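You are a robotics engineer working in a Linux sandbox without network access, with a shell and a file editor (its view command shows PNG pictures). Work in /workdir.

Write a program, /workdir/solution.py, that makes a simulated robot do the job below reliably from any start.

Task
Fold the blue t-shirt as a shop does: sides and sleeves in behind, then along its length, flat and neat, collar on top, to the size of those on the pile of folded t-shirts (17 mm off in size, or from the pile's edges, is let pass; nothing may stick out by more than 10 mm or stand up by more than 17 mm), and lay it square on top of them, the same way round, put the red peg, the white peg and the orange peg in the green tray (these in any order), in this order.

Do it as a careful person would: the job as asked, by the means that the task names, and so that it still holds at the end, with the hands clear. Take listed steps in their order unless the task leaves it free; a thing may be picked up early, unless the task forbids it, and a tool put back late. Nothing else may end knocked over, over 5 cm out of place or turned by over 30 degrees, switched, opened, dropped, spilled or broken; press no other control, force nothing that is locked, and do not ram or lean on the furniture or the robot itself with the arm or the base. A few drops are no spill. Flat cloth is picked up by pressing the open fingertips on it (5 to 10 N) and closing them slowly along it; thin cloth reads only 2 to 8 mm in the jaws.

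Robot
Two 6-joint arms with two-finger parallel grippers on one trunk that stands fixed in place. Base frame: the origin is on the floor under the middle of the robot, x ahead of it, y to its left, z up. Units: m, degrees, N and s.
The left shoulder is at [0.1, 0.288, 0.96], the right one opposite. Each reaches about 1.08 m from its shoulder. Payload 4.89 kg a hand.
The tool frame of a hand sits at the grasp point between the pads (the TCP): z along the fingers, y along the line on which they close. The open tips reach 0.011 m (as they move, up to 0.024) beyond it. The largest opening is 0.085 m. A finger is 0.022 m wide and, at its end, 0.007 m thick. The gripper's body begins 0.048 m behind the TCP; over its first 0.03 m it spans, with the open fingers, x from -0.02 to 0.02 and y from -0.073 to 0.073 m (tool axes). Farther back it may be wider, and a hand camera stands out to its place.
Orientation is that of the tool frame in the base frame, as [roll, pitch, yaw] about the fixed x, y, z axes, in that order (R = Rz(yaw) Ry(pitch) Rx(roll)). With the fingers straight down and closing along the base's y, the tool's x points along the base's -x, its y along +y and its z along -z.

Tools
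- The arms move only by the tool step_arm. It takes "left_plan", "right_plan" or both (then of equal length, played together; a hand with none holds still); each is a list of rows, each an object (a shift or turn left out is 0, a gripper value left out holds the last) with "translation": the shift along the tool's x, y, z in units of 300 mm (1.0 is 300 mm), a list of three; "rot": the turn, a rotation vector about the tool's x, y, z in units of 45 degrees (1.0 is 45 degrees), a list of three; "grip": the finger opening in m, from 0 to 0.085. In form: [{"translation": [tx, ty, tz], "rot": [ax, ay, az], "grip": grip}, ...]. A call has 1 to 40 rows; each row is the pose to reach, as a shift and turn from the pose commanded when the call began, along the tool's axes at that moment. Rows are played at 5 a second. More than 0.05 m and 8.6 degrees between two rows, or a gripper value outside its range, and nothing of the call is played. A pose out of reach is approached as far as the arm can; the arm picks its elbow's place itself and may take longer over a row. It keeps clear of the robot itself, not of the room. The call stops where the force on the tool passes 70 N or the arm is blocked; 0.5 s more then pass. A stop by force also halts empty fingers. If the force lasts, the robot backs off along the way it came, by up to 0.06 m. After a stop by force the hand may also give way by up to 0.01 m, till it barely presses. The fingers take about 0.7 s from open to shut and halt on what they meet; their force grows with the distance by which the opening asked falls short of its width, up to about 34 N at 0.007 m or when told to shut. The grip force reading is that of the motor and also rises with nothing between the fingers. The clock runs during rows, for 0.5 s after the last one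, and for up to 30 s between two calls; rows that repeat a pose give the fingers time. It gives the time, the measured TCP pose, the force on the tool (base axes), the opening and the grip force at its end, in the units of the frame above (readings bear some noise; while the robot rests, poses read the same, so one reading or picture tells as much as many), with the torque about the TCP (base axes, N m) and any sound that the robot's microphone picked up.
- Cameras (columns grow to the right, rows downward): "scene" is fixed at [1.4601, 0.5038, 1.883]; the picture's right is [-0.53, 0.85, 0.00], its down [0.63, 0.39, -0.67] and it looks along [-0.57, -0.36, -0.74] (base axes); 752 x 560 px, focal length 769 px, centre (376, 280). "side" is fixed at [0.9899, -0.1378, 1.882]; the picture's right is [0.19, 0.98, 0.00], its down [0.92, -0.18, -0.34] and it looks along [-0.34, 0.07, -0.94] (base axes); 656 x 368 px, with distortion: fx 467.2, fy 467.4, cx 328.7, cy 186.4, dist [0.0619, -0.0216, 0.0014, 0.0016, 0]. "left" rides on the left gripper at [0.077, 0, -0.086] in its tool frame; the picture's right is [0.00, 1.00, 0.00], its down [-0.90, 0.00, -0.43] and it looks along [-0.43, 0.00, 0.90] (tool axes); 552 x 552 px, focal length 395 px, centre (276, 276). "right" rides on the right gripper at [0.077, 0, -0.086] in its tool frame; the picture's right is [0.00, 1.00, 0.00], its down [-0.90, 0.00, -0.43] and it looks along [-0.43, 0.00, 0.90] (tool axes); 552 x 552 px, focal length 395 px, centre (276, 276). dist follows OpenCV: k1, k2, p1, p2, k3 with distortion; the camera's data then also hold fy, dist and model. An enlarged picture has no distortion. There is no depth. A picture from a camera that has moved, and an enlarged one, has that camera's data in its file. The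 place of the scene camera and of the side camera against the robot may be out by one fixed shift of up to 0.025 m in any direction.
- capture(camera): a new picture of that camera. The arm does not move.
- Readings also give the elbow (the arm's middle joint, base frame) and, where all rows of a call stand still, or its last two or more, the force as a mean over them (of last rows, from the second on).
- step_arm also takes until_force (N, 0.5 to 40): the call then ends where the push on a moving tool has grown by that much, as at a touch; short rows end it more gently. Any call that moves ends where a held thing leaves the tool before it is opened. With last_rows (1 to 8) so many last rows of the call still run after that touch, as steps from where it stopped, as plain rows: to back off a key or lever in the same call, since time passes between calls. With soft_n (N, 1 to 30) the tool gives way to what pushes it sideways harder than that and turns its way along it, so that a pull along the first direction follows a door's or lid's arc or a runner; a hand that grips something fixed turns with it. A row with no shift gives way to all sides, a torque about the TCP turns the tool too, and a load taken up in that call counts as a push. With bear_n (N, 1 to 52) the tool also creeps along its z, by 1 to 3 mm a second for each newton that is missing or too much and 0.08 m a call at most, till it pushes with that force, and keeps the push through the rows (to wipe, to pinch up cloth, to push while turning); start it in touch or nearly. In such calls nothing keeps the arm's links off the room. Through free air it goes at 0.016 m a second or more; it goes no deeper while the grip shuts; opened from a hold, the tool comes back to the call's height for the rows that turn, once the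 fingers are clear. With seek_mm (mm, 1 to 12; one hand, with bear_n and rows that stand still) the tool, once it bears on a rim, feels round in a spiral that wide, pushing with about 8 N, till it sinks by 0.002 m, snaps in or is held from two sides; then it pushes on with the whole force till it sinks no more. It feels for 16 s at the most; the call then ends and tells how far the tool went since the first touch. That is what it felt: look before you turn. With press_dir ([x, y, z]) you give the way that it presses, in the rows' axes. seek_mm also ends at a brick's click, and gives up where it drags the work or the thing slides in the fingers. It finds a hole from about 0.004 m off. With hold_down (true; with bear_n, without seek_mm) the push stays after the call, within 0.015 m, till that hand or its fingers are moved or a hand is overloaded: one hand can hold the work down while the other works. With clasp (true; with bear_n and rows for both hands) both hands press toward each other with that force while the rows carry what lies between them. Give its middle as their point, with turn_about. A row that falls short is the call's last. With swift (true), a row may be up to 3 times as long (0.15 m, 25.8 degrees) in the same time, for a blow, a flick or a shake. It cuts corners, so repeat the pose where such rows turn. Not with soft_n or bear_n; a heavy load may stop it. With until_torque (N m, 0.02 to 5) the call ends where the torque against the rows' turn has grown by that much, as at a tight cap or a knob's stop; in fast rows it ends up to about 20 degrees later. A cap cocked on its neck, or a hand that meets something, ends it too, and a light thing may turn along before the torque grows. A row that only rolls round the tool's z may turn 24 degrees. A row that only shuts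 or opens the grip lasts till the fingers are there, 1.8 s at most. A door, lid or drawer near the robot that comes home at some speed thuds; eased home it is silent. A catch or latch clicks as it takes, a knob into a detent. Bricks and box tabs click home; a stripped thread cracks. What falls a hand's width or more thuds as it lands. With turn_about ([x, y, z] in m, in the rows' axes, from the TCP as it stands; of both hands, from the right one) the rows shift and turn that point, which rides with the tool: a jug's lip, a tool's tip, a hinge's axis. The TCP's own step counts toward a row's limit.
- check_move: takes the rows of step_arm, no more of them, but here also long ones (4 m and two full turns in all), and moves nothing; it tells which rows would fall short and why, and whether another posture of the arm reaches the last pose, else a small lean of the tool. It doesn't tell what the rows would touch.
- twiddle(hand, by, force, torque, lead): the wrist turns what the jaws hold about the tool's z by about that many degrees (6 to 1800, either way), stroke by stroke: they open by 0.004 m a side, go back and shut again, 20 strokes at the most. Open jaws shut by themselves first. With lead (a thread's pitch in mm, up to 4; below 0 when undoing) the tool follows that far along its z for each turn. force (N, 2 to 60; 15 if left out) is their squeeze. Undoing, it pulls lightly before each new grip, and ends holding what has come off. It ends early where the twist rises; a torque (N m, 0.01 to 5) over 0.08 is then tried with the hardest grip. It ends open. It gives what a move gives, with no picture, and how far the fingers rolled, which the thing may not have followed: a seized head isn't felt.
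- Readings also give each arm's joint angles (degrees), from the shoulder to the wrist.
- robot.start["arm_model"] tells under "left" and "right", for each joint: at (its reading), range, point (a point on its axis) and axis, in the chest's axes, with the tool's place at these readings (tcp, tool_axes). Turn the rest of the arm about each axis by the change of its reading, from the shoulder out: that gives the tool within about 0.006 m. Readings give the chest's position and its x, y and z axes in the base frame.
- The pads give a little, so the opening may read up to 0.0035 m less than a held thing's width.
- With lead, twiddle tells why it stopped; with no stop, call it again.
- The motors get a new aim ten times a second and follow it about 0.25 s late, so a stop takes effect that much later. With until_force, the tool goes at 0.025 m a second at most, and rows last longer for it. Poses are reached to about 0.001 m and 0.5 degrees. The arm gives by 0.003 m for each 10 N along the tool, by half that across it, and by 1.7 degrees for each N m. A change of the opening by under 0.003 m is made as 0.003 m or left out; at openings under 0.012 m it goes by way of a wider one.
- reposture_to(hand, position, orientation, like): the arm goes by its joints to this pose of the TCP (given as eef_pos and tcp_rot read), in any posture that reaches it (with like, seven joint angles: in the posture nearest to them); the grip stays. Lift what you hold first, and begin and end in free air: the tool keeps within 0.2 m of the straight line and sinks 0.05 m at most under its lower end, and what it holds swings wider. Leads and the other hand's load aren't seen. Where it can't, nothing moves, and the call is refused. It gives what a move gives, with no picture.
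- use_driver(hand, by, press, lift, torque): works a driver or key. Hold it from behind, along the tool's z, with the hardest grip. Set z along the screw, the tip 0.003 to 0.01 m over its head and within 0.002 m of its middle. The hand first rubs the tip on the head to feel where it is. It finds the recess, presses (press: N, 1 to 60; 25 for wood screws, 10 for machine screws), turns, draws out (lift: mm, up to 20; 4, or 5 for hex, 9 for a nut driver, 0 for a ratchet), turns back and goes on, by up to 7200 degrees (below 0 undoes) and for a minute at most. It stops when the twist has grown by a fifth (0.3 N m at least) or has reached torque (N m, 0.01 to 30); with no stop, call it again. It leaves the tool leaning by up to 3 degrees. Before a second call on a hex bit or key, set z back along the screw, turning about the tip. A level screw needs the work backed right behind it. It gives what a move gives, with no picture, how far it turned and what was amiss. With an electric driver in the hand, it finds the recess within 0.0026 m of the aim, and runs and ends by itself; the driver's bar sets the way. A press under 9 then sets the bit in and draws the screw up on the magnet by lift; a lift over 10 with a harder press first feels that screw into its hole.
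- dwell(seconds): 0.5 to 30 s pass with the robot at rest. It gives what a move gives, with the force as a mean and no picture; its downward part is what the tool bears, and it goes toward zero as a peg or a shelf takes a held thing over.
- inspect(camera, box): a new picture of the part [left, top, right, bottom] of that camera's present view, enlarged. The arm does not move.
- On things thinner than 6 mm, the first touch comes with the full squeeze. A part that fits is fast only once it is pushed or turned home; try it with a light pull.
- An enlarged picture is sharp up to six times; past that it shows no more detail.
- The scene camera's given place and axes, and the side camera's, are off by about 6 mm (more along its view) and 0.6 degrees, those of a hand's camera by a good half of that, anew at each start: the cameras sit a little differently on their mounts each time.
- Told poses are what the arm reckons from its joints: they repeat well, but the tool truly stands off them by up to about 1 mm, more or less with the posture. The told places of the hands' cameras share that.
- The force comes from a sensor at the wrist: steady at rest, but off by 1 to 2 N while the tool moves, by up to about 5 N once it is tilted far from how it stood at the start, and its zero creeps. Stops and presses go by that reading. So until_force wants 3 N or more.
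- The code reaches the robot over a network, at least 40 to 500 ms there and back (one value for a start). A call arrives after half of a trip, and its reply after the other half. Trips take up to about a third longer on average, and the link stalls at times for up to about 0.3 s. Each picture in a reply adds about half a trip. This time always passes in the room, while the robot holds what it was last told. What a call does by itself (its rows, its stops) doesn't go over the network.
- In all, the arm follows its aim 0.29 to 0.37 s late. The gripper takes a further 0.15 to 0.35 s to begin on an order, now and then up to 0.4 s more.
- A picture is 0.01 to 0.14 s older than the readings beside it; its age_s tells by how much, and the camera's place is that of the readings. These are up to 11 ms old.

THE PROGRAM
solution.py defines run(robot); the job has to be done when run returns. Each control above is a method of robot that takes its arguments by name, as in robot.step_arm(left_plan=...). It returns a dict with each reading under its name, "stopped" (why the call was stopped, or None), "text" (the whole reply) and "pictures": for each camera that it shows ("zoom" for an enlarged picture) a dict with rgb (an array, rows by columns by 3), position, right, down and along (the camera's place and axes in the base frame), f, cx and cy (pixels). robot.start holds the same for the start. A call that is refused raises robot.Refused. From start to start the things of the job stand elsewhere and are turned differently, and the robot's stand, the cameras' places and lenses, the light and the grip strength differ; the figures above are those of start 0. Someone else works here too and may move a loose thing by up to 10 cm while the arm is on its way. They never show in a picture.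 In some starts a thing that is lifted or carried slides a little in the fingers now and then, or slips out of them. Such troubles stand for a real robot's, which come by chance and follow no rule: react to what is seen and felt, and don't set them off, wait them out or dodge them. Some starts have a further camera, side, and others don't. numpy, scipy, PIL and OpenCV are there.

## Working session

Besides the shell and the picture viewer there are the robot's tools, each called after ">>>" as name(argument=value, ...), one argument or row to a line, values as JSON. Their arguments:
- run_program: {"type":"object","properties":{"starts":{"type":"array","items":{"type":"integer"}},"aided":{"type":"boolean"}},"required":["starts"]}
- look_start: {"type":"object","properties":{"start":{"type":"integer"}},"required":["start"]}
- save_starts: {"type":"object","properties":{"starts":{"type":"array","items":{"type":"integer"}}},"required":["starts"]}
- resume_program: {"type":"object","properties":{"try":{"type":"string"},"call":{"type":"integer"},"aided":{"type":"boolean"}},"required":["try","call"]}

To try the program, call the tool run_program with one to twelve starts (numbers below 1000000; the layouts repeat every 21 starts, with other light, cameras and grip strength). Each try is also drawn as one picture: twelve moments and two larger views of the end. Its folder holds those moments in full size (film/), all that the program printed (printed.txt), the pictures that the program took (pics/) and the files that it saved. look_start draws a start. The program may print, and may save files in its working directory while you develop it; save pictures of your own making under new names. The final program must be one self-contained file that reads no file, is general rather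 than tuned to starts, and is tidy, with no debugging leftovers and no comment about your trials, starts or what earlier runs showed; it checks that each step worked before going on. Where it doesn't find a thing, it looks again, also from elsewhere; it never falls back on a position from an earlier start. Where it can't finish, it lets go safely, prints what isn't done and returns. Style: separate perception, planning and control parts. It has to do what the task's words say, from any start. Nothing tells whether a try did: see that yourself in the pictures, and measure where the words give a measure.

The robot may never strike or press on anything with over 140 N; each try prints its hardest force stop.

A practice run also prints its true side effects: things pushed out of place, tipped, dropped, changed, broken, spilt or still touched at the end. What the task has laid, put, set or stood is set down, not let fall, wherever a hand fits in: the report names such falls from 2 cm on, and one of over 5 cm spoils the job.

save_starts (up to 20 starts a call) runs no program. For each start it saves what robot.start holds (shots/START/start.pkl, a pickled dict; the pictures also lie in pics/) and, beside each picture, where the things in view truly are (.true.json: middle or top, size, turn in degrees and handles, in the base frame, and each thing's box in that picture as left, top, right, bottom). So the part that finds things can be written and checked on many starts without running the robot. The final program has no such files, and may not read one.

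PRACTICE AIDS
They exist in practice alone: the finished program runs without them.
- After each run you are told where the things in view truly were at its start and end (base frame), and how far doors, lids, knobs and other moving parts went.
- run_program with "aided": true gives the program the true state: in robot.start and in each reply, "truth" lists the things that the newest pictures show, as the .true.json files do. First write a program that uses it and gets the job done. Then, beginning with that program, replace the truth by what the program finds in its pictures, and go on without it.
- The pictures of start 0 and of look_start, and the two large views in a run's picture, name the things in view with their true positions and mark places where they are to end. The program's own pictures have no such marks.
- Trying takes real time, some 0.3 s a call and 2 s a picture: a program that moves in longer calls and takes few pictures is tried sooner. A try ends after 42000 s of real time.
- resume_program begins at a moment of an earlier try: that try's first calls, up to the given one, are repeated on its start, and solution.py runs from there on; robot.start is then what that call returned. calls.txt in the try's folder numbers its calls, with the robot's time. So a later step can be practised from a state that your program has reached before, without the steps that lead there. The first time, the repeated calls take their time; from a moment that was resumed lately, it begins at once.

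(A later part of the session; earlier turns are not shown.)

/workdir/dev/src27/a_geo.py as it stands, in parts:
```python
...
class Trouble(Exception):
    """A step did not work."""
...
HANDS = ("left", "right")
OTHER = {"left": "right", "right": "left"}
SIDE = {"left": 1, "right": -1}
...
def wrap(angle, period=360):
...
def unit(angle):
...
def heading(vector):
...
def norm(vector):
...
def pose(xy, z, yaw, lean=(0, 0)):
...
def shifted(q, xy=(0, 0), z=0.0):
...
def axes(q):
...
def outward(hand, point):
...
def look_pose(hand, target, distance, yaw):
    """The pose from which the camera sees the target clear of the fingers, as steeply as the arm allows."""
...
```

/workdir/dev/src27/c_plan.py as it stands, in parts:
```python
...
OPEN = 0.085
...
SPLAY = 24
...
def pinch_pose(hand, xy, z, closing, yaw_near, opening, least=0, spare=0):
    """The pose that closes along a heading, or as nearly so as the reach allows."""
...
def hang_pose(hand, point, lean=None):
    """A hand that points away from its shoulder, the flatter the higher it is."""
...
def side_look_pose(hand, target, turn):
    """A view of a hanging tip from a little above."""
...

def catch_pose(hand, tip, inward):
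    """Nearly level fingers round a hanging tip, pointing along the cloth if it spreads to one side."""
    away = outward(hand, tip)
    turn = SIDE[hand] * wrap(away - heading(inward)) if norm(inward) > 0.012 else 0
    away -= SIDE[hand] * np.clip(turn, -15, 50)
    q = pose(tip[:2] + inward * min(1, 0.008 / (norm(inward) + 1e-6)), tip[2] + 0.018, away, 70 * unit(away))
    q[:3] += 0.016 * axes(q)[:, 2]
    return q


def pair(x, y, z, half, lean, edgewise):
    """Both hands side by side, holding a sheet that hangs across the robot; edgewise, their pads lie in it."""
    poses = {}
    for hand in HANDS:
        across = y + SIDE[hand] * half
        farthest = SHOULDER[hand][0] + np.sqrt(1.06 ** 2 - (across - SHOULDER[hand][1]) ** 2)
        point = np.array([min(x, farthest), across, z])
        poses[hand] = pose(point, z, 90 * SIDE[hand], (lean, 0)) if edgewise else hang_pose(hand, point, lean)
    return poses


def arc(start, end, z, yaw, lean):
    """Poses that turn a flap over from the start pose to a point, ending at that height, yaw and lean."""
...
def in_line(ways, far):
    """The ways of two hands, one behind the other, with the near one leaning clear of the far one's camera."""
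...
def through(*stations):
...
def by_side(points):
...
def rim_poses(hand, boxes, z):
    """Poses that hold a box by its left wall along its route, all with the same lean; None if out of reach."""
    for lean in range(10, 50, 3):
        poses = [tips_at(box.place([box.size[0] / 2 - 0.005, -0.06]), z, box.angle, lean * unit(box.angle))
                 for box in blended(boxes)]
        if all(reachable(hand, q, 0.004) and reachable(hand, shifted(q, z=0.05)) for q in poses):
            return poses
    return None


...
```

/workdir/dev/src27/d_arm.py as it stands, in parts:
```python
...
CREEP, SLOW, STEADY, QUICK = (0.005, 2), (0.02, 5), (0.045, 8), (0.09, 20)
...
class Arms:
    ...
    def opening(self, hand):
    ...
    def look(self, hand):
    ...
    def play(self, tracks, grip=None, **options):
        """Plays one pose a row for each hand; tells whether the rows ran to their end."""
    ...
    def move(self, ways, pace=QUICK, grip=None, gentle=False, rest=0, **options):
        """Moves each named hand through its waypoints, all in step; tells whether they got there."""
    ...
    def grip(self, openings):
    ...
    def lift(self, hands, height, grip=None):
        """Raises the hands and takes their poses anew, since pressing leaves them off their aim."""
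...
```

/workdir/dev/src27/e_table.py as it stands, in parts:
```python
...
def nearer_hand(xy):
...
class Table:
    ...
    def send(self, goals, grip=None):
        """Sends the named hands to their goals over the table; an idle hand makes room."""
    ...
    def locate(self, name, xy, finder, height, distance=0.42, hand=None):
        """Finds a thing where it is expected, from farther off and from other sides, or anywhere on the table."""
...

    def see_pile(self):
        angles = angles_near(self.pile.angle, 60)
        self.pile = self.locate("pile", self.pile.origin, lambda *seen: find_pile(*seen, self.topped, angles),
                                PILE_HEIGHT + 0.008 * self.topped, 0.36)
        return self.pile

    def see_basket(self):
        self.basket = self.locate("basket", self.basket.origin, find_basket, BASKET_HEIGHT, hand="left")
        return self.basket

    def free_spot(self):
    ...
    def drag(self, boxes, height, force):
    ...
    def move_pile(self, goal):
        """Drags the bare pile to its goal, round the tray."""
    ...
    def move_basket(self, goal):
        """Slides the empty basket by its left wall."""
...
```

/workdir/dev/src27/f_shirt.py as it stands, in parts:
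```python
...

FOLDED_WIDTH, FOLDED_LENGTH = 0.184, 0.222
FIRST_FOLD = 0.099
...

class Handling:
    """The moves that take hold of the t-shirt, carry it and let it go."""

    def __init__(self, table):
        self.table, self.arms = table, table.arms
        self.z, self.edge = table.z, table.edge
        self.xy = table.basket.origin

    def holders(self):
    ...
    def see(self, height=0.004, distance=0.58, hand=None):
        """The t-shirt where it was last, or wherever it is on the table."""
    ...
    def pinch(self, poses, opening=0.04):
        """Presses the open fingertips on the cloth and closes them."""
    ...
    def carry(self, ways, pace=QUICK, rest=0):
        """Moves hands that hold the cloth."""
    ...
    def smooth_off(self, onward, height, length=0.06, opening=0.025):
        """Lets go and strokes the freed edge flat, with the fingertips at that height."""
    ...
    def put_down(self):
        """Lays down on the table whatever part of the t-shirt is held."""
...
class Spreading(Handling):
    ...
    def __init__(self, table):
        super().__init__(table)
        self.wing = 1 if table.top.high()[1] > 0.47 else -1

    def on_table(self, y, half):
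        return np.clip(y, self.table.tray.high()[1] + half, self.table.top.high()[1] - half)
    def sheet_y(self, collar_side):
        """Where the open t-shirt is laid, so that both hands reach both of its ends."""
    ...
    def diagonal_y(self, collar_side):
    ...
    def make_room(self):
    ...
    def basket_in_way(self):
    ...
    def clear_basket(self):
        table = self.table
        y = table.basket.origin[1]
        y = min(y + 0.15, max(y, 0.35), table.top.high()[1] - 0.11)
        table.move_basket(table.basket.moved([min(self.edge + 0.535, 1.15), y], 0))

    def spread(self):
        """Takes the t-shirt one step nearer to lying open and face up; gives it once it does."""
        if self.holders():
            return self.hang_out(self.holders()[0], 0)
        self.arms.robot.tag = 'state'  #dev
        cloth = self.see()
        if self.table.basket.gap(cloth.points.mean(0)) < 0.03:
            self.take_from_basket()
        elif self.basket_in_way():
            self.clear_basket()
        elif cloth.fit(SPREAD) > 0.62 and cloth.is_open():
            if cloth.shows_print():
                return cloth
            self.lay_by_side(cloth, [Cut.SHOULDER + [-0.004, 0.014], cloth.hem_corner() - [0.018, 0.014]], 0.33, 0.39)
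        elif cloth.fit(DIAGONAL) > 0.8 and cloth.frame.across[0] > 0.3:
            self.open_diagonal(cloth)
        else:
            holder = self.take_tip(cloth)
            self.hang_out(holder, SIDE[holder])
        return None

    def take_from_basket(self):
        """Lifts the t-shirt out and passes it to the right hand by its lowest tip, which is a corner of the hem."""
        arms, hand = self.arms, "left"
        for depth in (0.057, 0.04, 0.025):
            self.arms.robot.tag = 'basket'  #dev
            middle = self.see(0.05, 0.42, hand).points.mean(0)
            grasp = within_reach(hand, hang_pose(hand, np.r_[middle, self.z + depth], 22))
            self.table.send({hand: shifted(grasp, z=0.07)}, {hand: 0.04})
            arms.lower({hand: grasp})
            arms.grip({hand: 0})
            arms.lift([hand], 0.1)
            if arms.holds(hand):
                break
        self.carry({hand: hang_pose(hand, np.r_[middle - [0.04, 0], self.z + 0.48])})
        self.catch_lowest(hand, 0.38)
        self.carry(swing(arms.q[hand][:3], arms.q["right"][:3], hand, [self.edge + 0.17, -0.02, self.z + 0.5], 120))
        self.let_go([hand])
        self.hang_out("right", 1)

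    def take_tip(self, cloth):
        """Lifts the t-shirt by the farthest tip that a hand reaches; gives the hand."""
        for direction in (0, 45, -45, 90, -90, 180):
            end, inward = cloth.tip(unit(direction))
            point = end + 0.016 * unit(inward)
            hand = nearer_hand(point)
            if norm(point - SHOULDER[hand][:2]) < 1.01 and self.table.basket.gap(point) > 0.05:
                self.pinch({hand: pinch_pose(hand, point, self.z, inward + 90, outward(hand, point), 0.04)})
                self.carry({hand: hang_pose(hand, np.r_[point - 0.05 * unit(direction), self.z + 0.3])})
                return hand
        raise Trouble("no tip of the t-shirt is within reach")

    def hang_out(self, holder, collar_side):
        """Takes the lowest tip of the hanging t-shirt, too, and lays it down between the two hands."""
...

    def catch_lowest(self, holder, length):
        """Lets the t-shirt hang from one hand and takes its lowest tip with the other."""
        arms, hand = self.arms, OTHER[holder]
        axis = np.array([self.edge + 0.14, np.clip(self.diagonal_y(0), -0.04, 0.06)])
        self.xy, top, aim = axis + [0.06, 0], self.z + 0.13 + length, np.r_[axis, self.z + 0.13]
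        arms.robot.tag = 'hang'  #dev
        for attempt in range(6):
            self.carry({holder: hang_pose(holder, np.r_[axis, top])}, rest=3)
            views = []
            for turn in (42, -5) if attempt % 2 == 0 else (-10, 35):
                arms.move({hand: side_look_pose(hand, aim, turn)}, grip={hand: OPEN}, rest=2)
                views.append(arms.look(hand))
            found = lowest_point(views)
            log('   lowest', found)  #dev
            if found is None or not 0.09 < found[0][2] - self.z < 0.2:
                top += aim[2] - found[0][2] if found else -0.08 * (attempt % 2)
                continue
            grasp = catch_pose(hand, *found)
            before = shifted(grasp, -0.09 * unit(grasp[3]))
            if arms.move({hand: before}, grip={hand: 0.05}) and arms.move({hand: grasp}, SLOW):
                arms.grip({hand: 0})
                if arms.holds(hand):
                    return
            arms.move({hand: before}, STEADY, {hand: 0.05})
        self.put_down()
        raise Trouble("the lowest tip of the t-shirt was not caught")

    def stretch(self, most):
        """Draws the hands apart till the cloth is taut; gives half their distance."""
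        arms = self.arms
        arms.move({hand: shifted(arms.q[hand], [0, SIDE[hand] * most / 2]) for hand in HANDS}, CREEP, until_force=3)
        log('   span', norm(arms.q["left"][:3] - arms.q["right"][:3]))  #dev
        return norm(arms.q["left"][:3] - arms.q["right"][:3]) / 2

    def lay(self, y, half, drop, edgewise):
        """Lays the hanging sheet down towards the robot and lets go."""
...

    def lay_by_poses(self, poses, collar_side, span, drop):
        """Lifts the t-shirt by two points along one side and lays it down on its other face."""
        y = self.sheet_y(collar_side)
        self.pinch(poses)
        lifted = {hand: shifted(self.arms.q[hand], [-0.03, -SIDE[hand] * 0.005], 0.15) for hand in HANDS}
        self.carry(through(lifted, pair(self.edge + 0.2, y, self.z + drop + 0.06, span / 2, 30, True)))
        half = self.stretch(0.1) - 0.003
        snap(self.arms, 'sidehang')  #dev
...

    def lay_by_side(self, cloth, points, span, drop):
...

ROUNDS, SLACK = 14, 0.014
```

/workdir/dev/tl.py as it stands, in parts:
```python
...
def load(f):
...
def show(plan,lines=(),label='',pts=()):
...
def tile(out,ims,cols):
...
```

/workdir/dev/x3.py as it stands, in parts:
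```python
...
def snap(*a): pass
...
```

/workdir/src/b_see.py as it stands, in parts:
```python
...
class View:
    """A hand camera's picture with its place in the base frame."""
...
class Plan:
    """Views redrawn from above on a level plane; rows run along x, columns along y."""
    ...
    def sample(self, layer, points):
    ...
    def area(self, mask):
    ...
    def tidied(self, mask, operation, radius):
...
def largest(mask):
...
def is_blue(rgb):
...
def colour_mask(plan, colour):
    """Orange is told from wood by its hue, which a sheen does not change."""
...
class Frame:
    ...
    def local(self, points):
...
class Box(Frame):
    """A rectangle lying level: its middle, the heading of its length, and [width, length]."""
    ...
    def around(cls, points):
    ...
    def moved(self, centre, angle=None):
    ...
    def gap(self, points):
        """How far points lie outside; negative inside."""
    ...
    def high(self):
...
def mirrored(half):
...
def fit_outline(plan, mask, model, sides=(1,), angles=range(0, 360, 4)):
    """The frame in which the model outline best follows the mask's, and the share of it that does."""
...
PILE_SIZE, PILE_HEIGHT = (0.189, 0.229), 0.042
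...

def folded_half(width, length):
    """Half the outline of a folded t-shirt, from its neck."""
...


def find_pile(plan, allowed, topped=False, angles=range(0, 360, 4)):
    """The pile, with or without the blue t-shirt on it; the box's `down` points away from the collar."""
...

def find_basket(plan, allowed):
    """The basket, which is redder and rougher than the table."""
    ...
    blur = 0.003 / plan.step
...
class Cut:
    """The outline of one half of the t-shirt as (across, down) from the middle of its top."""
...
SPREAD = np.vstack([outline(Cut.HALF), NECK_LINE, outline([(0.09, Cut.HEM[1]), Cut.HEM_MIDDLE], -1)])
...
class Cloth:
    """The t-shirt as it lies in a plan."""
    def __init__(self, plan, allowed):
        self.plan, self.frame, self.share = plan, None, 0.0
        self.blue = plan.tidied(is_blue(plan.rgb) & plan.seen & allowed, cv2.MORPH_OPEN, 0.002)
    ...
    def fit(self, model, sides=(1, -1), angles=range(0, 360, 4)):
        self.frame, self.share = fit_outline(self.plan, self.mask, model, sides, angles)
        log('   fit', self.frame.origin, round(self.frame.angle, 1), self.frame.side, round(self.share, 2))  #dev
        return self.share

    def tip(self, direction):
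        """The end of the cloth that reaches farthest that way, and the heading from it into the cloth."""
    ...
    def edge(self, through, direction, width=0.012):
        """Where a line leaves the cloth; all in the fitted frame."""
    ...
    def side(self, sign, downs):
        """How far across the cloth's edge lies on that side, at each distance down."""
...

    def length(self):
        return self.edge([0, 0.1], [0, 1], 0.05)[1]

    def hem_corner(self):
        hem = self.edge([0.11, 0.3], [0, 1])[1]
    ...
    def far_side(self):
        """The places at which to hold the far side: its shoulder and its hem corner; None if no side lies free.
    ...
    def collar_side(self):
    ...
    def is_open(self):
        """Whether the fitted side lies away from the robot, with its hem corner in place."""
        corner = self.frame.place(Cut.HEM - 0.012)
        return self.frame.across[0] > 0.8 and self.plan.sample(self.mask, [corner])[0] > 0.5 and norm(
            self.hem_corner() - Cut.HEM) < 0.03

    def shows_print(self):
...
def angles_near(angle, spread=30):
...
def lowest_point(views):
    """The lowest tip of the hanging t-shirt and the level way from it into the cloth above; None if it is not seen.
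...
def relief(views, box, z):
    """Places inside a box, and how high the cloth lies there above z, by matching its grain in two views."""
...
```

View /workdir/tmp/a.png

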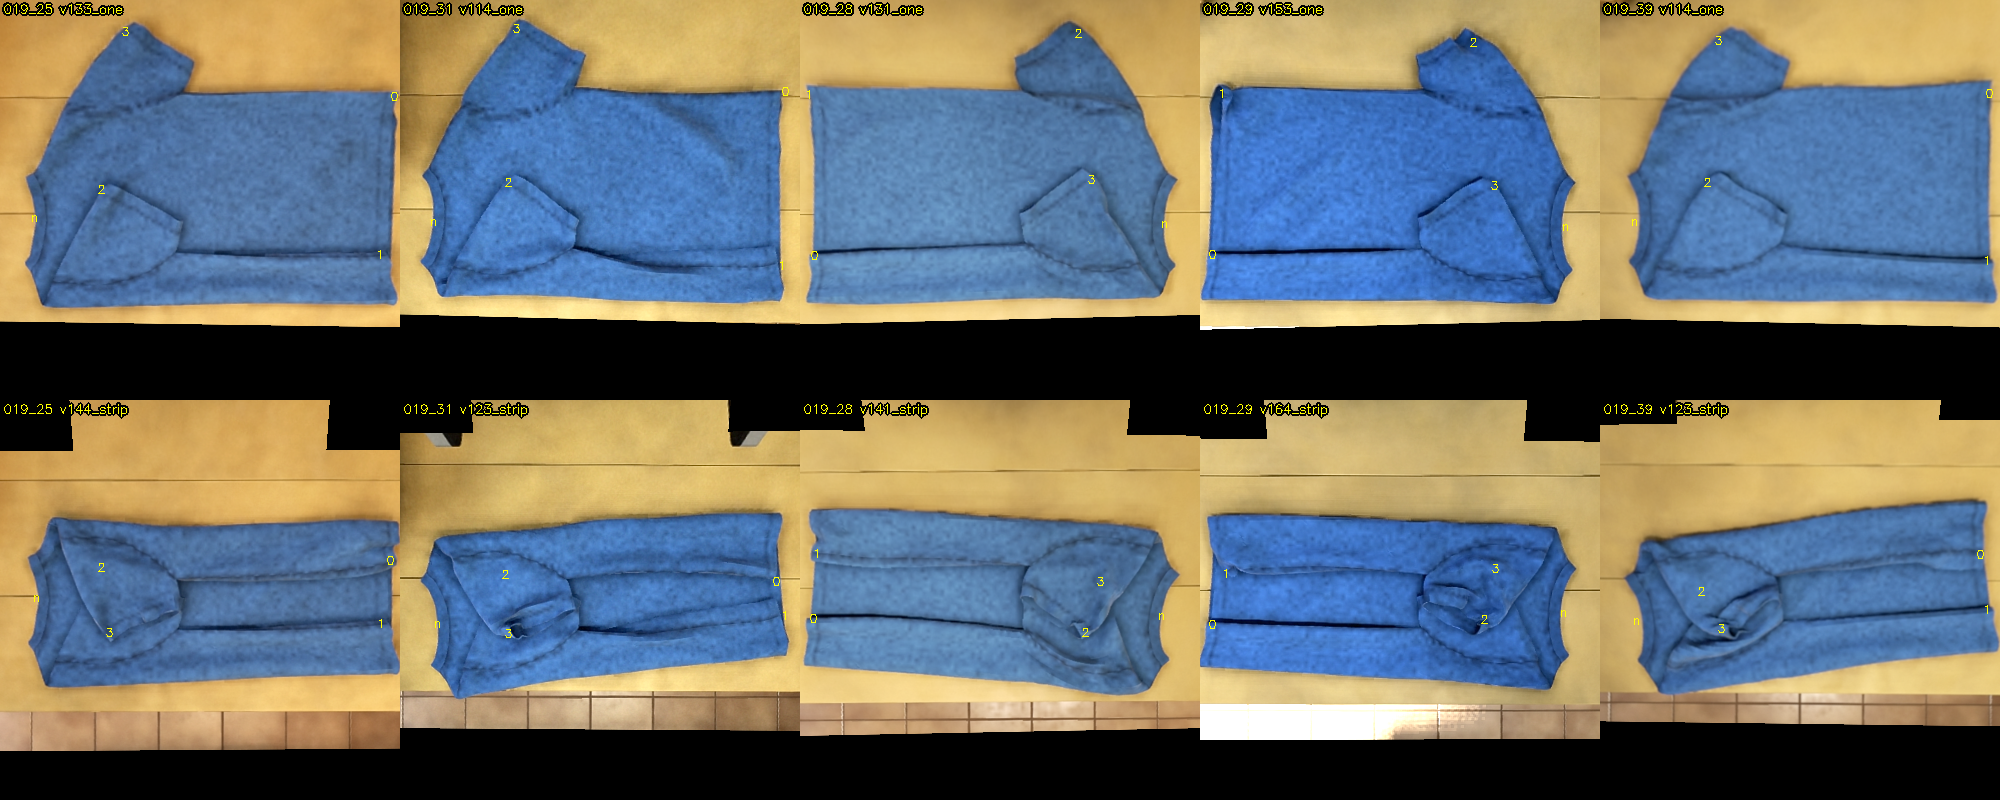

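```bash
cd /workdir && python - <<'EOF'
p='src/b_see.py'; s=open(p).read()
# pile finders
a=s.index('def folded_half'); b=s.index('def find_basket')
s=s[:a]+'''def find_pile(plan, allowed, angles=range(0, 360, 4)):
    """The bare pile; the box's `down` points away from the collar."""
    mask = ndimage.binary_fill_holes(largest(plan.tidied(colour_mask(plan, "red") & allowed, cv2.MORPH_CLOSE, 0.004)))
    if plan.area(mask) < 0.4 * np.prod(PILE_SIZE):
        return None, 1.0
    half = [(0, 0.013), (0.052, 0), (0.089, 0.016), (0.089, 0.216), (0, 0.216)]
    frame, share = fit_outline(plan, mask, mirrored(half), (1,), angles)
    box = Box(frame.place([0, 0.103]), frame.angle % 360, PILE_SIZE)
    return (box if share > 0.6 else None), 1 - share


def find_stack(plan, allowed, angle):
    """The pile with the blue t-shirt on it, turned about that way."""
    mask = plan.tidied((colour_mask(plan, "red") | is_blue(plan.rgb)) & allowed, cv2.MORPH_CLOSE, 0.004)
    mask = largest(plan.tidied(ndimage.binary_fill_holes(mask), cv2.MORPH_OPEN, 0.012))
    if plan.area(mask) < 0.5 * np.prod(PILE_SIZE):
        return None, 1.0
    box = Box.around(plan.xy[mask])
    miss = norm(box.size - PILE_SIZE) / 0.09
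    return (Box(box.origin, angle + wrap(box.angle - angle, 90), PILE_SIZE) if miss < 1 else None), miss


'''+s[b:]
s=s.replace("self.plan, self.frame, self.share = plan, None, 0.0","self.plan, self.frame, self.model = plan, None, None")
s=s.replace('''        self.frame, self.share = fit_outline(self.plan, self.mask, model, sides, angles)
        log('   fit', self.frame.origin, round(self.frame.angle, 1), self.frame.side, round(self.share, 2))  #dev
        return self.share
''','''        """Fits the frame to a model outline; gives the share of it that the cloth follows."""
        self.model = model
        self.frame, share = fit_outline(self.plan, self.mask, model, sides, angles)
        log('   fit', self.frame.origin, round(self.frame.angle, 1), self.frame.side, round(share, 2))  #dev
        return share

    def fit_folded(self, angle):
        """Fits the frame, a box, to the folded t-shirt, which lies about that way; gives how far its edges stray."""
        box = Box.around(self.points)
        box.angle, half = angle + wrap(box.angle - angle, 90), box.size[1] / 2
        for _ in range(2):
            self.frame = frame = box.moved(box.origin)
            downs = np.linspace(0.04 - half, half - 0.02, 7)
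            sides = np.array([self.side(sign, downs) for sign in (1, -1)])
            tips = np.array([self.edge([across, 0], [0, -1], 0.02)[1] for across in (0.055, -0.055)])
            ends = np.array([self.edge([across, 0], [0, 1])[1] for across in (0.068, -0.068)])
            slope, half = np.polyfit(downs, sides.mean(0), 1)[0], (ends.mean() - tips.mean()) / 2
            box = Box(frame.place([sides.mean(), tips.mean() + half]), frame.angle + np.degrees(slope),
                      [np.mean(sides[0] - sides[1]), 2 * half])
        self.frame = box
        log('   folded', box.origin, round(box.angle, 1), box.size, 'sides', sides[0], sides[1], tips, ends)  #dev
        return max(np.abs(edge - edge.mean()).max() for edge in (*sides, tips, ends))
''')
s=s.replace('''    def length(self):
        return self.edge([0, 0.1], [0, 1], 0.05)[1]

''','')
s=s.replace('''        """Whether the fitted side lies away from the robot, with its hem corner in place."""
        corner = self.frame.place(Cut.HEM - 0.012)
        return self.frame.across[0] > 0.8 and self.plan.sample(self.mask, [corner])[0] > 0.5 and norm(
            self.hem_corner() - Cut.HEM) < 0.03
''','''        """Whether the fitted side lies whole and away from the robot, with its hem corner in place."""
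        covered = self.plan.sample(self.mask, [self.frame.place(Cut.HEM - 0.012)])[0] > 0.5
        return self.model is SPREAD and self.frame.across[0] > 0.8 and covered and norm(self.hem_corner() - Cut.HEM) < 0.03
''')
open(p,'w').write(s)

p='src/c_plan.py'; s=open(p).read()
a=s.index('def catch_pose'); b=s.index('def pair')
s=s[:a]+'''def catch_pose(hand, tip, inward, misses):
    """Nearly level fingers round a hanging tip, pointing along the cloth if it spreads to one side.

    After each miss they come from another side and a little higher.
    """
    away = outward(hand, tip)
    turn = np.clip(SIDE[hand] * wrap(away - heading(inward)) if norm(inward) > 0.012 else 0, -15, 50)
    away -= SIDE[hand] * ((turn + 15 + 33 * misses) % 80 - 15)
    q = pose(tip[:2] + inward * min(1, 0.008 / (norm(inward) + 1e-6)), tip[2] + 0.018 + 0.007 * misses, away,
             70 * unit(away))
    q[:3] += 0.016 * axes(q)[:, 2]
    return q


'''+s[b:]
s=s.replace("box.place([box.size[0] / 2 - 0.005, -0.06])","box.place([box.size[0] / 2 - 0.005, -0.095])")
open(p,'w').write(s)

p='src/e_table.py'; s=open(p).read()
a=s.index('    def see_pile'); b=s.index('    def see_basket')
s=s[:a]+'''    def see_pile(self):
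        def finder(plan, allowed):
            if self.topped:
                return find_stack(plan, allowed, self.pile.angle)
            return find_pile(plan, allowed, angles_near(self.pile.angle, 60))

        self.pile = self.locate("pile", self.pile.origin, finder, PILE_HEIGHT + 0.014 * self.topped, 0.36)
        return self.pile

'''+s[b:]
open(p,'w').write(s)

p='src/f_shirt.py'; s=open(p).read()
a=s.index('FOLDED_WIDTH, FOLDED_LENGTH'); b=s.index('class Handling')
s=s[:a]+'''FOLDED_WIDTH, FOLDED_LENGTH = 0.177, 0.225
FIRST_FOLD = 0.092
CUFF_HOLD, CUFF_SHORT, CORNER_SHORT = np.array([-0.018, 0.0]), np.array([0.03, -0.018]), np.array([0.032, 0.0])
COLLAR_HOLD, COLLAR_GOAL = 0.03, 0.387
PULL = ((-0.125, 0.075, 10), (-0.05, 0.11, 15), (0.02, 0.09, 20), (0.06, 0.065, 25), (0.1, 0.03, 30))
ROUNDS, SLACK = 14, 0.014


'''+s[b:]
s=s.replace('''

ROUNDS, SLACK = 14, 0.014
''','',0)
s=s.replace("table.move_basket(table.basket.moved([min(self.edge + 0.535, 1.15), y], 0))","table.move_basket(table.basket.moved([min(self.edge + 0.565, 1.185), y], 0))")
a=s.index('    def spread(self)'); b=s.index('    def take_from_basket')
s=s[:a]+'''    def spread(self):
        """Takes the t-shirt one step nearer to lying open and face up; gives it once it does."""
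        if self.holders():
            return self.hang_out(self.holders()[0], 0)
        self.arms.robot.tag = 'state'  #dev
        cloth = self.see()
        if self.table.basket.gap(cloth.points.mean(0)) < 0.03:
            self.take_from_basket()
        elif self.basket_in_way():
            self.clear_basket()
        elif self.setbacks < 2 and (holds := cloth.far_side()):
            if cloth.is_open() and cloth.shows_print():
                return cloth
            self.lay_by_side(cloth, holds, 0.33, 0.39)
        else:
            holder = self.take_tip(cloth)
            self.hang_out(holder, SIDE[holder])
        return None

'''+s[b:]
s=s.replace('''        self.wing = 1 if table.top.high()[1] > 0.47 else -1
''','''        self.wing = 1 if table.top.high()[1] > 0.47 else -1
        self.setbacks, self.bearings = 0, itertools.cycle((20, -20, 50, -50))
''')
s=s.replace('''        for direction in (0, 45, -45, 90, -90, 180):''','''        first = next(self.bearings)
        for direction in (first, -first, 90, -90, 180):''')
a=s.index('    def catch_lowest'); b=s.index('    def stretch')
s=s[:a]+'''    def catch_lowest(self, holder, length):
        """Lets the t-shirt hang from one hand and takes its lowest tip with the other."""
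        arms, hand = self.arms, OTHER[holder]
        axis = np.array([self.edge + 0.14, np.clip(self.diagonal_y(0), -0.04, 0.06)])
        self.xy, top, aim = axis + [0.06, 0], self.z + 0.13 + length, np.r_[axis, self.z + 0.13]
        unseen = misses = 0
        arms.robot.tag = 'hang'  #dev
        while unseen + 2 * misses < 10:
            self.carry({holder: hang_pose(holder, np.r_[axis, top])}, rest=3)
            views = []
            for turn in ((42, -5), (-10, 35), (55, 12))[unseen % 3]:
                arms.move({hand: side_look_pose(hand, aim, turn)}, grip={hand: OPEN}, rest=2)
                views.append(arms.look(hand))
            found = lowest_point(views)
            log('   lowest', found)  #dev
            if found is None or not 0.08 < found[0][2] - self.z < 0.21:
                unseen += 1
                top += aim[2] - found[0][2] if found else -0.08 * (unseen % 3 == 2)
                aim[:2] = (axis + found[0][:2]) / 2 if found else aim[:2]
                continue
            grasp = catch_pose(hand, *found, misses)
            before = shifted(grasp, -0.09 * unit(grasp[3]))
            if arms.move({hand: before}, grip={hand: 0.05 + 0.02 * (misses > 0)}) and arms.move({hand: grasp}, SLOW):
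                arms.grip({hand: 0})
                if arms.holds(hand) and (arms.opening(hand) > 0.0019 or misses > 2):
                    return
            arms.grip({hand: 0.05})
            arms.move({hand: before}, STEADY)
            misses += 1
        self.put_down()
        raise Trouble("the lowest tip of the t-shirt was not caught")

'''+s[b:]
a=s.index('    def lay_by_poses'); 
s=s[:a]+'''    def lay_by_side(self, cloth, holds, span, drop):
        """Lifts the t-shirt by two places along its far side and lays it down on its other face."""
        y = self.sheet_y(cloth.collar_side())
        self.pinch({hand: pinch_pose(hand, point, self.z, cloth.frame.angle + 90, 70 * SIDE[hand], 0.04)
                    for hand, point in by_side(holds).items()})
        lifted = {hand: shifted(self.arms.q[hand], [-0.03, -SIDE[hand] * 0.005], 0.15) for hand in HANDS}
        self.carry(through(lifted, pair(self.edge + 0.2, y, self.z + drop + 0.06, span / 2, 30, True)))
        half = self.stretch(0.1) - 0.003
        snap(self.arms, 'sidehang')  #dev
        self.lay(y, half, drop, True)


class Folding(Spreading):
    """The folds, each of which gives the t-shirt as it then lies, and the move onto the pile."""

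    def fold_first_side(self, cloth):
        """Lifts the face-up t-shirt by the far fold line and lays it face down, the flap on top."""
        corner = cloth.hem_corner()
        holds = cloth.frame.place([[FIRST_FOLD, 0.04], corner - [Cut.HEM[0] - FIRST_FOLD, 0.016]])
        self.lay_by_side(cloth, holds, corner[1] - 0.07, 0.33)
        self.arms.robot.tag = 'one'  #dev
        cloth = self.see(distance=0.52)
        if cloth.fit(SPREAD) < 0.5 or not cloth.is_open() or cloth.shows_print():
            raise Trouble("the t-shirt did not land flat")
        near = cloth.side(-1, np.linspace(0.06, 0.38, 5))
        log('   near', near, 'corner', cloth.hem_corner())  #dev
        if np.abs(near + FIRST_FOLD).max() > 0.016:
            raise Trouble("the first side is not folded straight")
        return cloth

    def fold_second_side(self, cloth):
        """Turns the far side over by its cuff and its hem corner."""
        frame, downs = cloth.frame, np.linspace(0.06, 0.38, 5)
        near = np.polyfit(downs, cloth.side(-1, downs), 1)
        holds = [(cloth.hem_corner() - [0.012, 0.022], CORNER_SHORT),
                 (frame.local(cloth.tip(frame.across)[0]) + CUFF_HOLD, CUFF_SHORT)]
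        log('   cuff', holds[1][0])  #dev
        poses, ways = {}, {}
        for hand, (point, short) in zip(HANDS, holds[::-cloth.collar_side()]):
            q = poses[hand] = pinch_pose(hand, frame.place(point), self.z, frame.angle + 90, 70 * SIDE[hand], 0.035)
            end = [2 * (np.polyval(near, point[1]) + FOLDED_WIDTH) - point[0], point[1]] + short
            yaw = 90 * SIDE[hand] + np.clip(wrap(2 * frame.angle - q[3] - 90, 180), -35, 35)
            ways[hand] = arc(q, frame.place(end), self.z + 0.02, yaw, 40 * frame.across)
        self.pinch(poses, 0.035)
        self.carry(ways, STEADY)
        self.smooth_off(-frame.across, 0.01)
        self.arms.robot.tag = 'strip'  #dev
        return self.see_folded(Box(frame.place([0, Cut.HEM[1] / 2]), frame.angle, [FOLDED_WIDTH, Cut.HEM[1]]), 0.008)

    def see_folded(self, box, height):
        """The folded t-shirt, which should lie about in that box; Trouble if it has another shape."""
        self.xy = box.origin
        cloth = self.see(height, 0.27 + 0.4 * box.size[1])
        if cloth.fit_folded(box.angle) > SLACK or np.abs(cloth.frame.size - box.size).max() > SLACK:
            raise Trouble("the t-shirt is not folded to size")
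        return cloth

    def end_poses(self, cloth, down, height, opening, far):
        """A near and a far hand on the corners of one end of the folded t-shirt."""
        box = cloth.frame
        level = np.clip(down, 0.05 - box.size[1] / 2, box.size[1] / 2 - 0.02)
        corners = box.place([[cloth.side(sign, [level])[0] - sign * 0.025, down] for sign in (1, -1)])
        inner, outer = sorted(corners, key=lambda point: point[0])
        q = pinch_pose(far, outer, self.z + height, box.angle, 0, opening)
        return {far: q, OTHER[far]: pinch_pose(OTHER[far], inner, self.z + height, box.angle, 0, opening,
                                               SPLAY + int(norm(q[4:])), 20)}

    def fold_length(self, cloth):
        """Brings the collar over to the hem, which leaves the front on top."""
        box, far = cloth.frame, "left" if self.wing > 0 else "right"
        poses = self.end_poses(cloth, COLLAR_HOLD - box.size[1] / 2, 0.001, 0.045, far)
        self.pinch(poses, 0.045)
        self.carry(in_line({hand: arc(q, q[:2] + (COLLAR_GOAL - COLLAR_HOLD) * box.down, self.z + 0.03, q[3],
                                      (hand != far) * SPLAY * unit(q[3]) - 35 * box.down)
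                            for hand, q in poses.items()}, far), *COLLAR_PACE)
        self.smooth_off(box.down, 0.018, 0.07)
        self.arms.robot.tag = 'front'  #dev
        return self.see_folded(Box(box.place([0, 0.095]), box.angle + 180, PILE_SIZE - 0.004), 0.014)

    def humps(self, box, z):
        """The highest place on the folded t-shirt, its height above z, and by how much it stands out."""
        hand = nearer_hand(box.origin)
        q, views = look_pose(hand, [*box.origin, z + 0.02], 0.36, 0), []
        for aside in (-0.05, 0.05):
            self.table.send({hand: shifted(q, [-0.02, aside])}, {hand: OPEN})
            self.arms.robot.tag = 'st'  #dev
            views.append(self.arms.look(hand))
        places, heights = relief(views, Box(box.place([0, 0.006]), box.angle, box.size - [0.008, 0.035]), z)
        top = np.percentile(heights, 99.5)
        places = places[heights >= top]
        log('   relief', np.percentile(heights, [10, 50, 90, 99.5, 100]))  #dev
        return places[np.argmin(np.linalg.norm(places - np.median(places, 0), axis=1))], top, top - np.median(heights)

    def flatten(self, box, z, most):
        """Pats down what stands up."""
        for _ in range(4):
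            place, _, rise = self.humps(box, z)
            if rise < most:
                return
            log('   pat', box.local(place))  #dev
            hand = nearer_hand(place)
            q = pinch_pose(hand, place, z + 0.006, 90, 0, 0.02)
            self.table.send({hand: shifted(q, z=0.05)}, {hand: 0.02})
            self.arms.move({hand: q}, SLOW)
            self.arms.play({hand: [self.arms.q[hand]] * 8}, bear_n=10)
            self.arms.lift([hand], 0.05)

    def beside_pile(self, cloth):
        """Brings the folded t-shirt and the pile end to end, the same way round, where both hands reach them."""
        table = self.table
        y = max(table.tray.high()[1] + 0.295, -0.05)
        goal = cloth.frame.moved([self.edge + 0.13, y + FOLDED_LENGTH / 2], 270)
        self.arms.robot.tag = 'packet'  #dev
        for _ in range(3):
            if norm(cloth.frame.origin - goal.origin) < 0.01 and abs(wrap(cloth.frame.angle - goal.angle)) < 4:
                break
            table.drag([cloth.frame, goal], 0.012, 4)
            cloth = self.see_folded(goal, 0.014)
        self.flatten(cloth.frame, self.z, 0.0105)
        table.move_pile(table.pile.moved(cloth.frame.place([0, FOLDED_LENGTH / 2 + 0.15]), cloth.frame.angle))
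        self.arms.robot.tag = 'packet'  #dev
        return self.see_folded(cloth.frame, 0.014)

    def pull_onto_pile(self, cloth):
        """Takes the folded t-shirt by its fold and draws it onto the pile, lifted enough to leave that in place."""
        box, pile = cloth.frame, self.table.pile
        far = nearer_hand(pile.place([0, -0.02]))
        poses = self.end_poses(cloth, box.size[1] / 2 - 0.012, 0.002, 0.05, far)
        stations = [{hand: pose(pile.place([box.local(q[:2])[0], down]), self.z + PILE_HEIGHT + z,
                                q[3] + wrap(pile.angle - box.angle), q[4:] - lean * pile.down)
                     for hand, q in poses.items()} for down, z, lean in PULL]
        self.pinch(poses, 0.05)
        lifted = {hand: shifted(self.arms.q[hand], z=0.06) for hand in HANDS}
        self.carry(in_line(through(lifted, *stations), far), (0.03, 6))
        self.table.topped = True
        self.smooth_off(pile.down, PILE_HEIGHT + 0.02, 0.04)

    def check_stack(self):
        pile = self.table.pile
        self.flatten(pile, self.z + PILE_HEIGHT, 0.015)
        self.arms.robot.tag = 'pile'  #dev
        box = self.see_folded(pile, PILE_HEIGHT + 0.014).frame
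        log('   off', pile.local(box.origin), wrap(box.angle - pile.angle))  #dev
        if np.abs(pile.local(box.corners()) - pile.local(pile.corners())).max() > 0.017:
            raise Trouble("the t-shirt does not lie square on the pile")

    def fold(self):
        """Folds the t-shirt and lays it on the pile, going back as far as needed where a step fails."""
        self.make_room()
        for _ in range(ROUNDS):
            try:
                cloth = self.spread()
                if cloth:
                    packet = self.fold_length(self.fold_second_side(self.fold_first_side(cloth)))
                    break
                self.setbacks = 0
            except Trouble as trouble:
                log('TROUBLE', trouble)  #dev
                snap(self.arms, 'trouble')  #dev
                self.setbacks += 1
                if len(self.holders()) == 2:
                    self.put_down()
        else:
            raise Trouble("the t-shirt could not be folded")
        self.pull_onto_pile(self.beside_pile(packet))
        self.check_stack()


COLLAR_PACE = (STEADY,)
'''
open(p,'w').write(s)
EOF
./build.sh && cat > dev/t_pack.py <<'EOF'
"""t_pack.py angle height files: box fit of folded states"""
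exec(open('/workdir/dev/tl.py').read())
def log(*a): print(*a)
ims=[]
for f in sys.argv[3:]:
    p=load(f); v=View(p,np.array(p.get('gains',1.0))); t=p.get('truth'); z=0.74+float(sys.argv[2]); c=np.array(t['centre'][:2])
    plan=Plan([v],c,z,0.24 if 'strip' in f else 0.17,0.0012); cl=Cloth(plan,True)
    ang=heading(c-np.array(t['neck'][:2])) if sys.argv[1]=='n' else float(sys.argv[1])
    print(f,t.get('size'),t['centre']); s=cl.fit_folded(ang); b=cl.frame; C=b.corners()
    ims.append(show(plan,[(np.vstack([np.linspace(C[k],C[k-1],40) for k in range(4)]),(255,255,255))],f'{f[5:16]} {s:.3f}'))
    if 'pile' in f:
        b=find_stack(plan,True,ang)[0]; print('  stack',b.origin,b.angle,[(x['centre'],x['yaw']) for x in p['all'] if x['name'].startswith('folded')])
tile('/workdir/tmp/a.png',ims,5)
EOF
python dev/t_pack.py n 0.008 runs/019_start{25,31,28,29,39}/*_strip.png; python dev/t_pack.py n 0.014 runs/02[0-7]_start29/*_front.png; python dev/t_pack.py n 0.056 runs/02[2-4]_start29/v*_pile.png
```

```text
runs/019_start25/v144_strip.png None [0.714, 0.148, 0.747]
   folded [0.712 0.13 ] -88.8 [0.187 0.437] sides [0.102 0.096 0.09  0.089 0.091 0.092 0.091] [-0.098 -0.097 -0.095 -0.093 -0.091 -0.09  -0.09 ] [-0.218 -0.219] [0.22  0.216]
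runs/019_start31/v123_strip.png None [0.694, 0.074, 0.747]
   folded [0.694 0.066] -84.2 [0.181 0.425] sides [0.094 0.093 0.092 0.094 0.09  0.088 0.083] [-0.098 -0.092 -0.089 -0.089 -0.087 -0.089 -0.087] [-0.214 -0.211] [0.216 0.209]
runs/019_start28/v141_strip.png None [0.755, -0.093, 0.747]
   folded [ 0.756 -0.082] 85.6 [0.192 0.432] sides [0.1   0.099 0.094 0.095 0.095 0.095 0.095] [-0.097 -0.099 -0.097 -0.097 -0.097 -0.096 -0.091] [-0.214 -0.218] [0.212 0.219]
runs/019_start29/v164_strip.png None [0.71, -0.091, 0.747]
   folded [ 0.711 -0.077] 87.1 [0.188 0.433] sides [0.097 0.095 0.093 0.093 0.093 0.093 0.091] [-0.095 -0.096 -0.095 -0.094 -0.095 -0.093 -0.09 ] [-0.215 -0.218] [0.217 0.216]
runs/019_start39/v123_strip.png None [0.699, 0.094, 0.748]
   folded [0.703 0.078] -82.2 [0.181 0.427] sides [0.09  0.091 0.09  0.093 0.094 0.091 0.087] [-0.093 -0.091 -0.091 -0.089 -0.088 -0.09  -0.092] [-0.215 -0.212] [0.217 0.21 ]
runs/020_start29/v180_front.png None [0.72, 0.058, 0.753]
   folded [0.715 0.069] -90.8 [0.189 0.241] sides [0.091 0.091 0.095 0.097 0.097 0.095 0.095] [-0.095 -0.092 -0.093 -0.095 -0.096 -0.096 -0.098] [-0.123 -0.118] [0.122 0.119]
runs/025_start29/v178_front.png None [0.719, 0.033, 0.753]
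   folded [0.714 0.036] -90.6 [0.19  0.207] sides [0.095 0.094 0.094 0.095 0.095 0.096 0.097] [-0.096 -0.093 -0.094 -0.095 -0.095 -0.096 -0.097] [-0.111 -0.096] [0.103 0.104]
runs/027_start29/v178_front.png None [0.717, 0.038, 0.753]
   folded [0.713 0.046] -91.6 [0.191 0.221] sides [0.096 0.095 0.096 0.096 0.095 0.096 0.095] [-0.1   -0.092 -0.092 -0.093 -0.096 -0.096 -0.096] [-0.116 -0.105] [0.109 0.112]
runs/022_start29/v208_pile.png None [0.727, -0.196, 0.794]
   folded [ 0.728 -0.188] -93.7 [0.204 0.231] sides [0.109 0.106 0.105 0.103 0.1   0.096 0.094] [-0.108 -0.109 -0.106 -0.102 -0.098 -0.097 -0.094] [-0.113 -0.119] [0.116 0.116]
  stack [ 0.726 -0.188] -95.71061706542969 [([0.725, -0.195, 0.771], -4.0), ([0.728, -0.196, 0.75], -7.0)]
runs/022_start29/v218_the_pile.png None [0.727, -0.196, 0.794]
   folded [ 0.728 -0.188] -93.6 [0.204 0.231] sides [0.108 0.106 0.105 0.104 0.1   0.096 0.094] [-0.108 -0.109 -0.106 -0.102 -0.099 -0.097 -0.094] [-0.113 -0.119] [0.115 0.116]
  stack [ 0.726 -0.188] -95.71065521240234 [([0.725, -0.195, 0.771], -4.0), ([0.728, -0.196, 0.75], -7.0)]
runs/022_start29/v220_the_pile.png None [0.727, -0.196, 0.794]
   folded [ 0.727 -0.187] -93.2 [0.204 0.232] sides [0.11  0.106 0.106 0.103 0.1   0.096 0.093] [-0.11  -0.11  -0.105 -0.101 -0.098 -0.096 -0.094] [-0.113 -0.119] [0.116 0.115]
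  stack [ 0.722 -0.189] -96.66665649414062 [([0.725, -0.195, 0.771], -4.0), ([0.728, -0.196, 0.75], -7.0)]
runs/022_start29/v222_the_pile.png None [0.727, -0.196, 0.794]
   folded [ 0.727 -0.187] -93.6 [0.204 0.233] sides [0.11  0.106 0.105 0.103 0.1   0.096 0.093] [-0.109 -0.109 -0.106 -0.102 -0.098 -0.096 -0.094] [-0.113 -0.119] [0.116 0.116]
  stack [ 0.725 -0.188] -96.11551666259766 [([0.725, -0.195, 0.771], -4.0), ([0.728, -0.196, 0.75], -7.0)]
runs/023_start29/v212_pile.png None [0.728, -0.199, 0.793]
   folded [ 0.727 -0.19 ] -93.3 [0.194 0.234] sides [0.1   0.1   0.099 0.098 0.096 0.093 0.093] [-0.102 -0.101 -0.098 -0.096 -0.094 -0.095 -0.095] [-0.114 -0.12 ] [0.117 0.116]
  stack [ 0.725 -0.19 ] -95.1943817138672 [([0.725, -0.195, 0.771], -4.0), ([0.728, -0.196, 0.75], -7.0)]
runs/024_start29/v209_pile.png None [0.729, -0.201, 0.793]
   folded [ 0.728 -0.197] -93.5 [0.192 0.221] sides [0.097 0.098 0.098 0.097 0.095 0.094 0.093] [-0.098 -0.098 -0.096 -0.094 -0.094 -0.094 -0.094] [-0.108 -0.113] [0.111 0.11 ]
  stack [ 0.728 -0.196] -93.46817779541016 [([0.722, -0.209, 0.771], -6.0), ([0.728, -0.197, 0.75], -7.0)]
```

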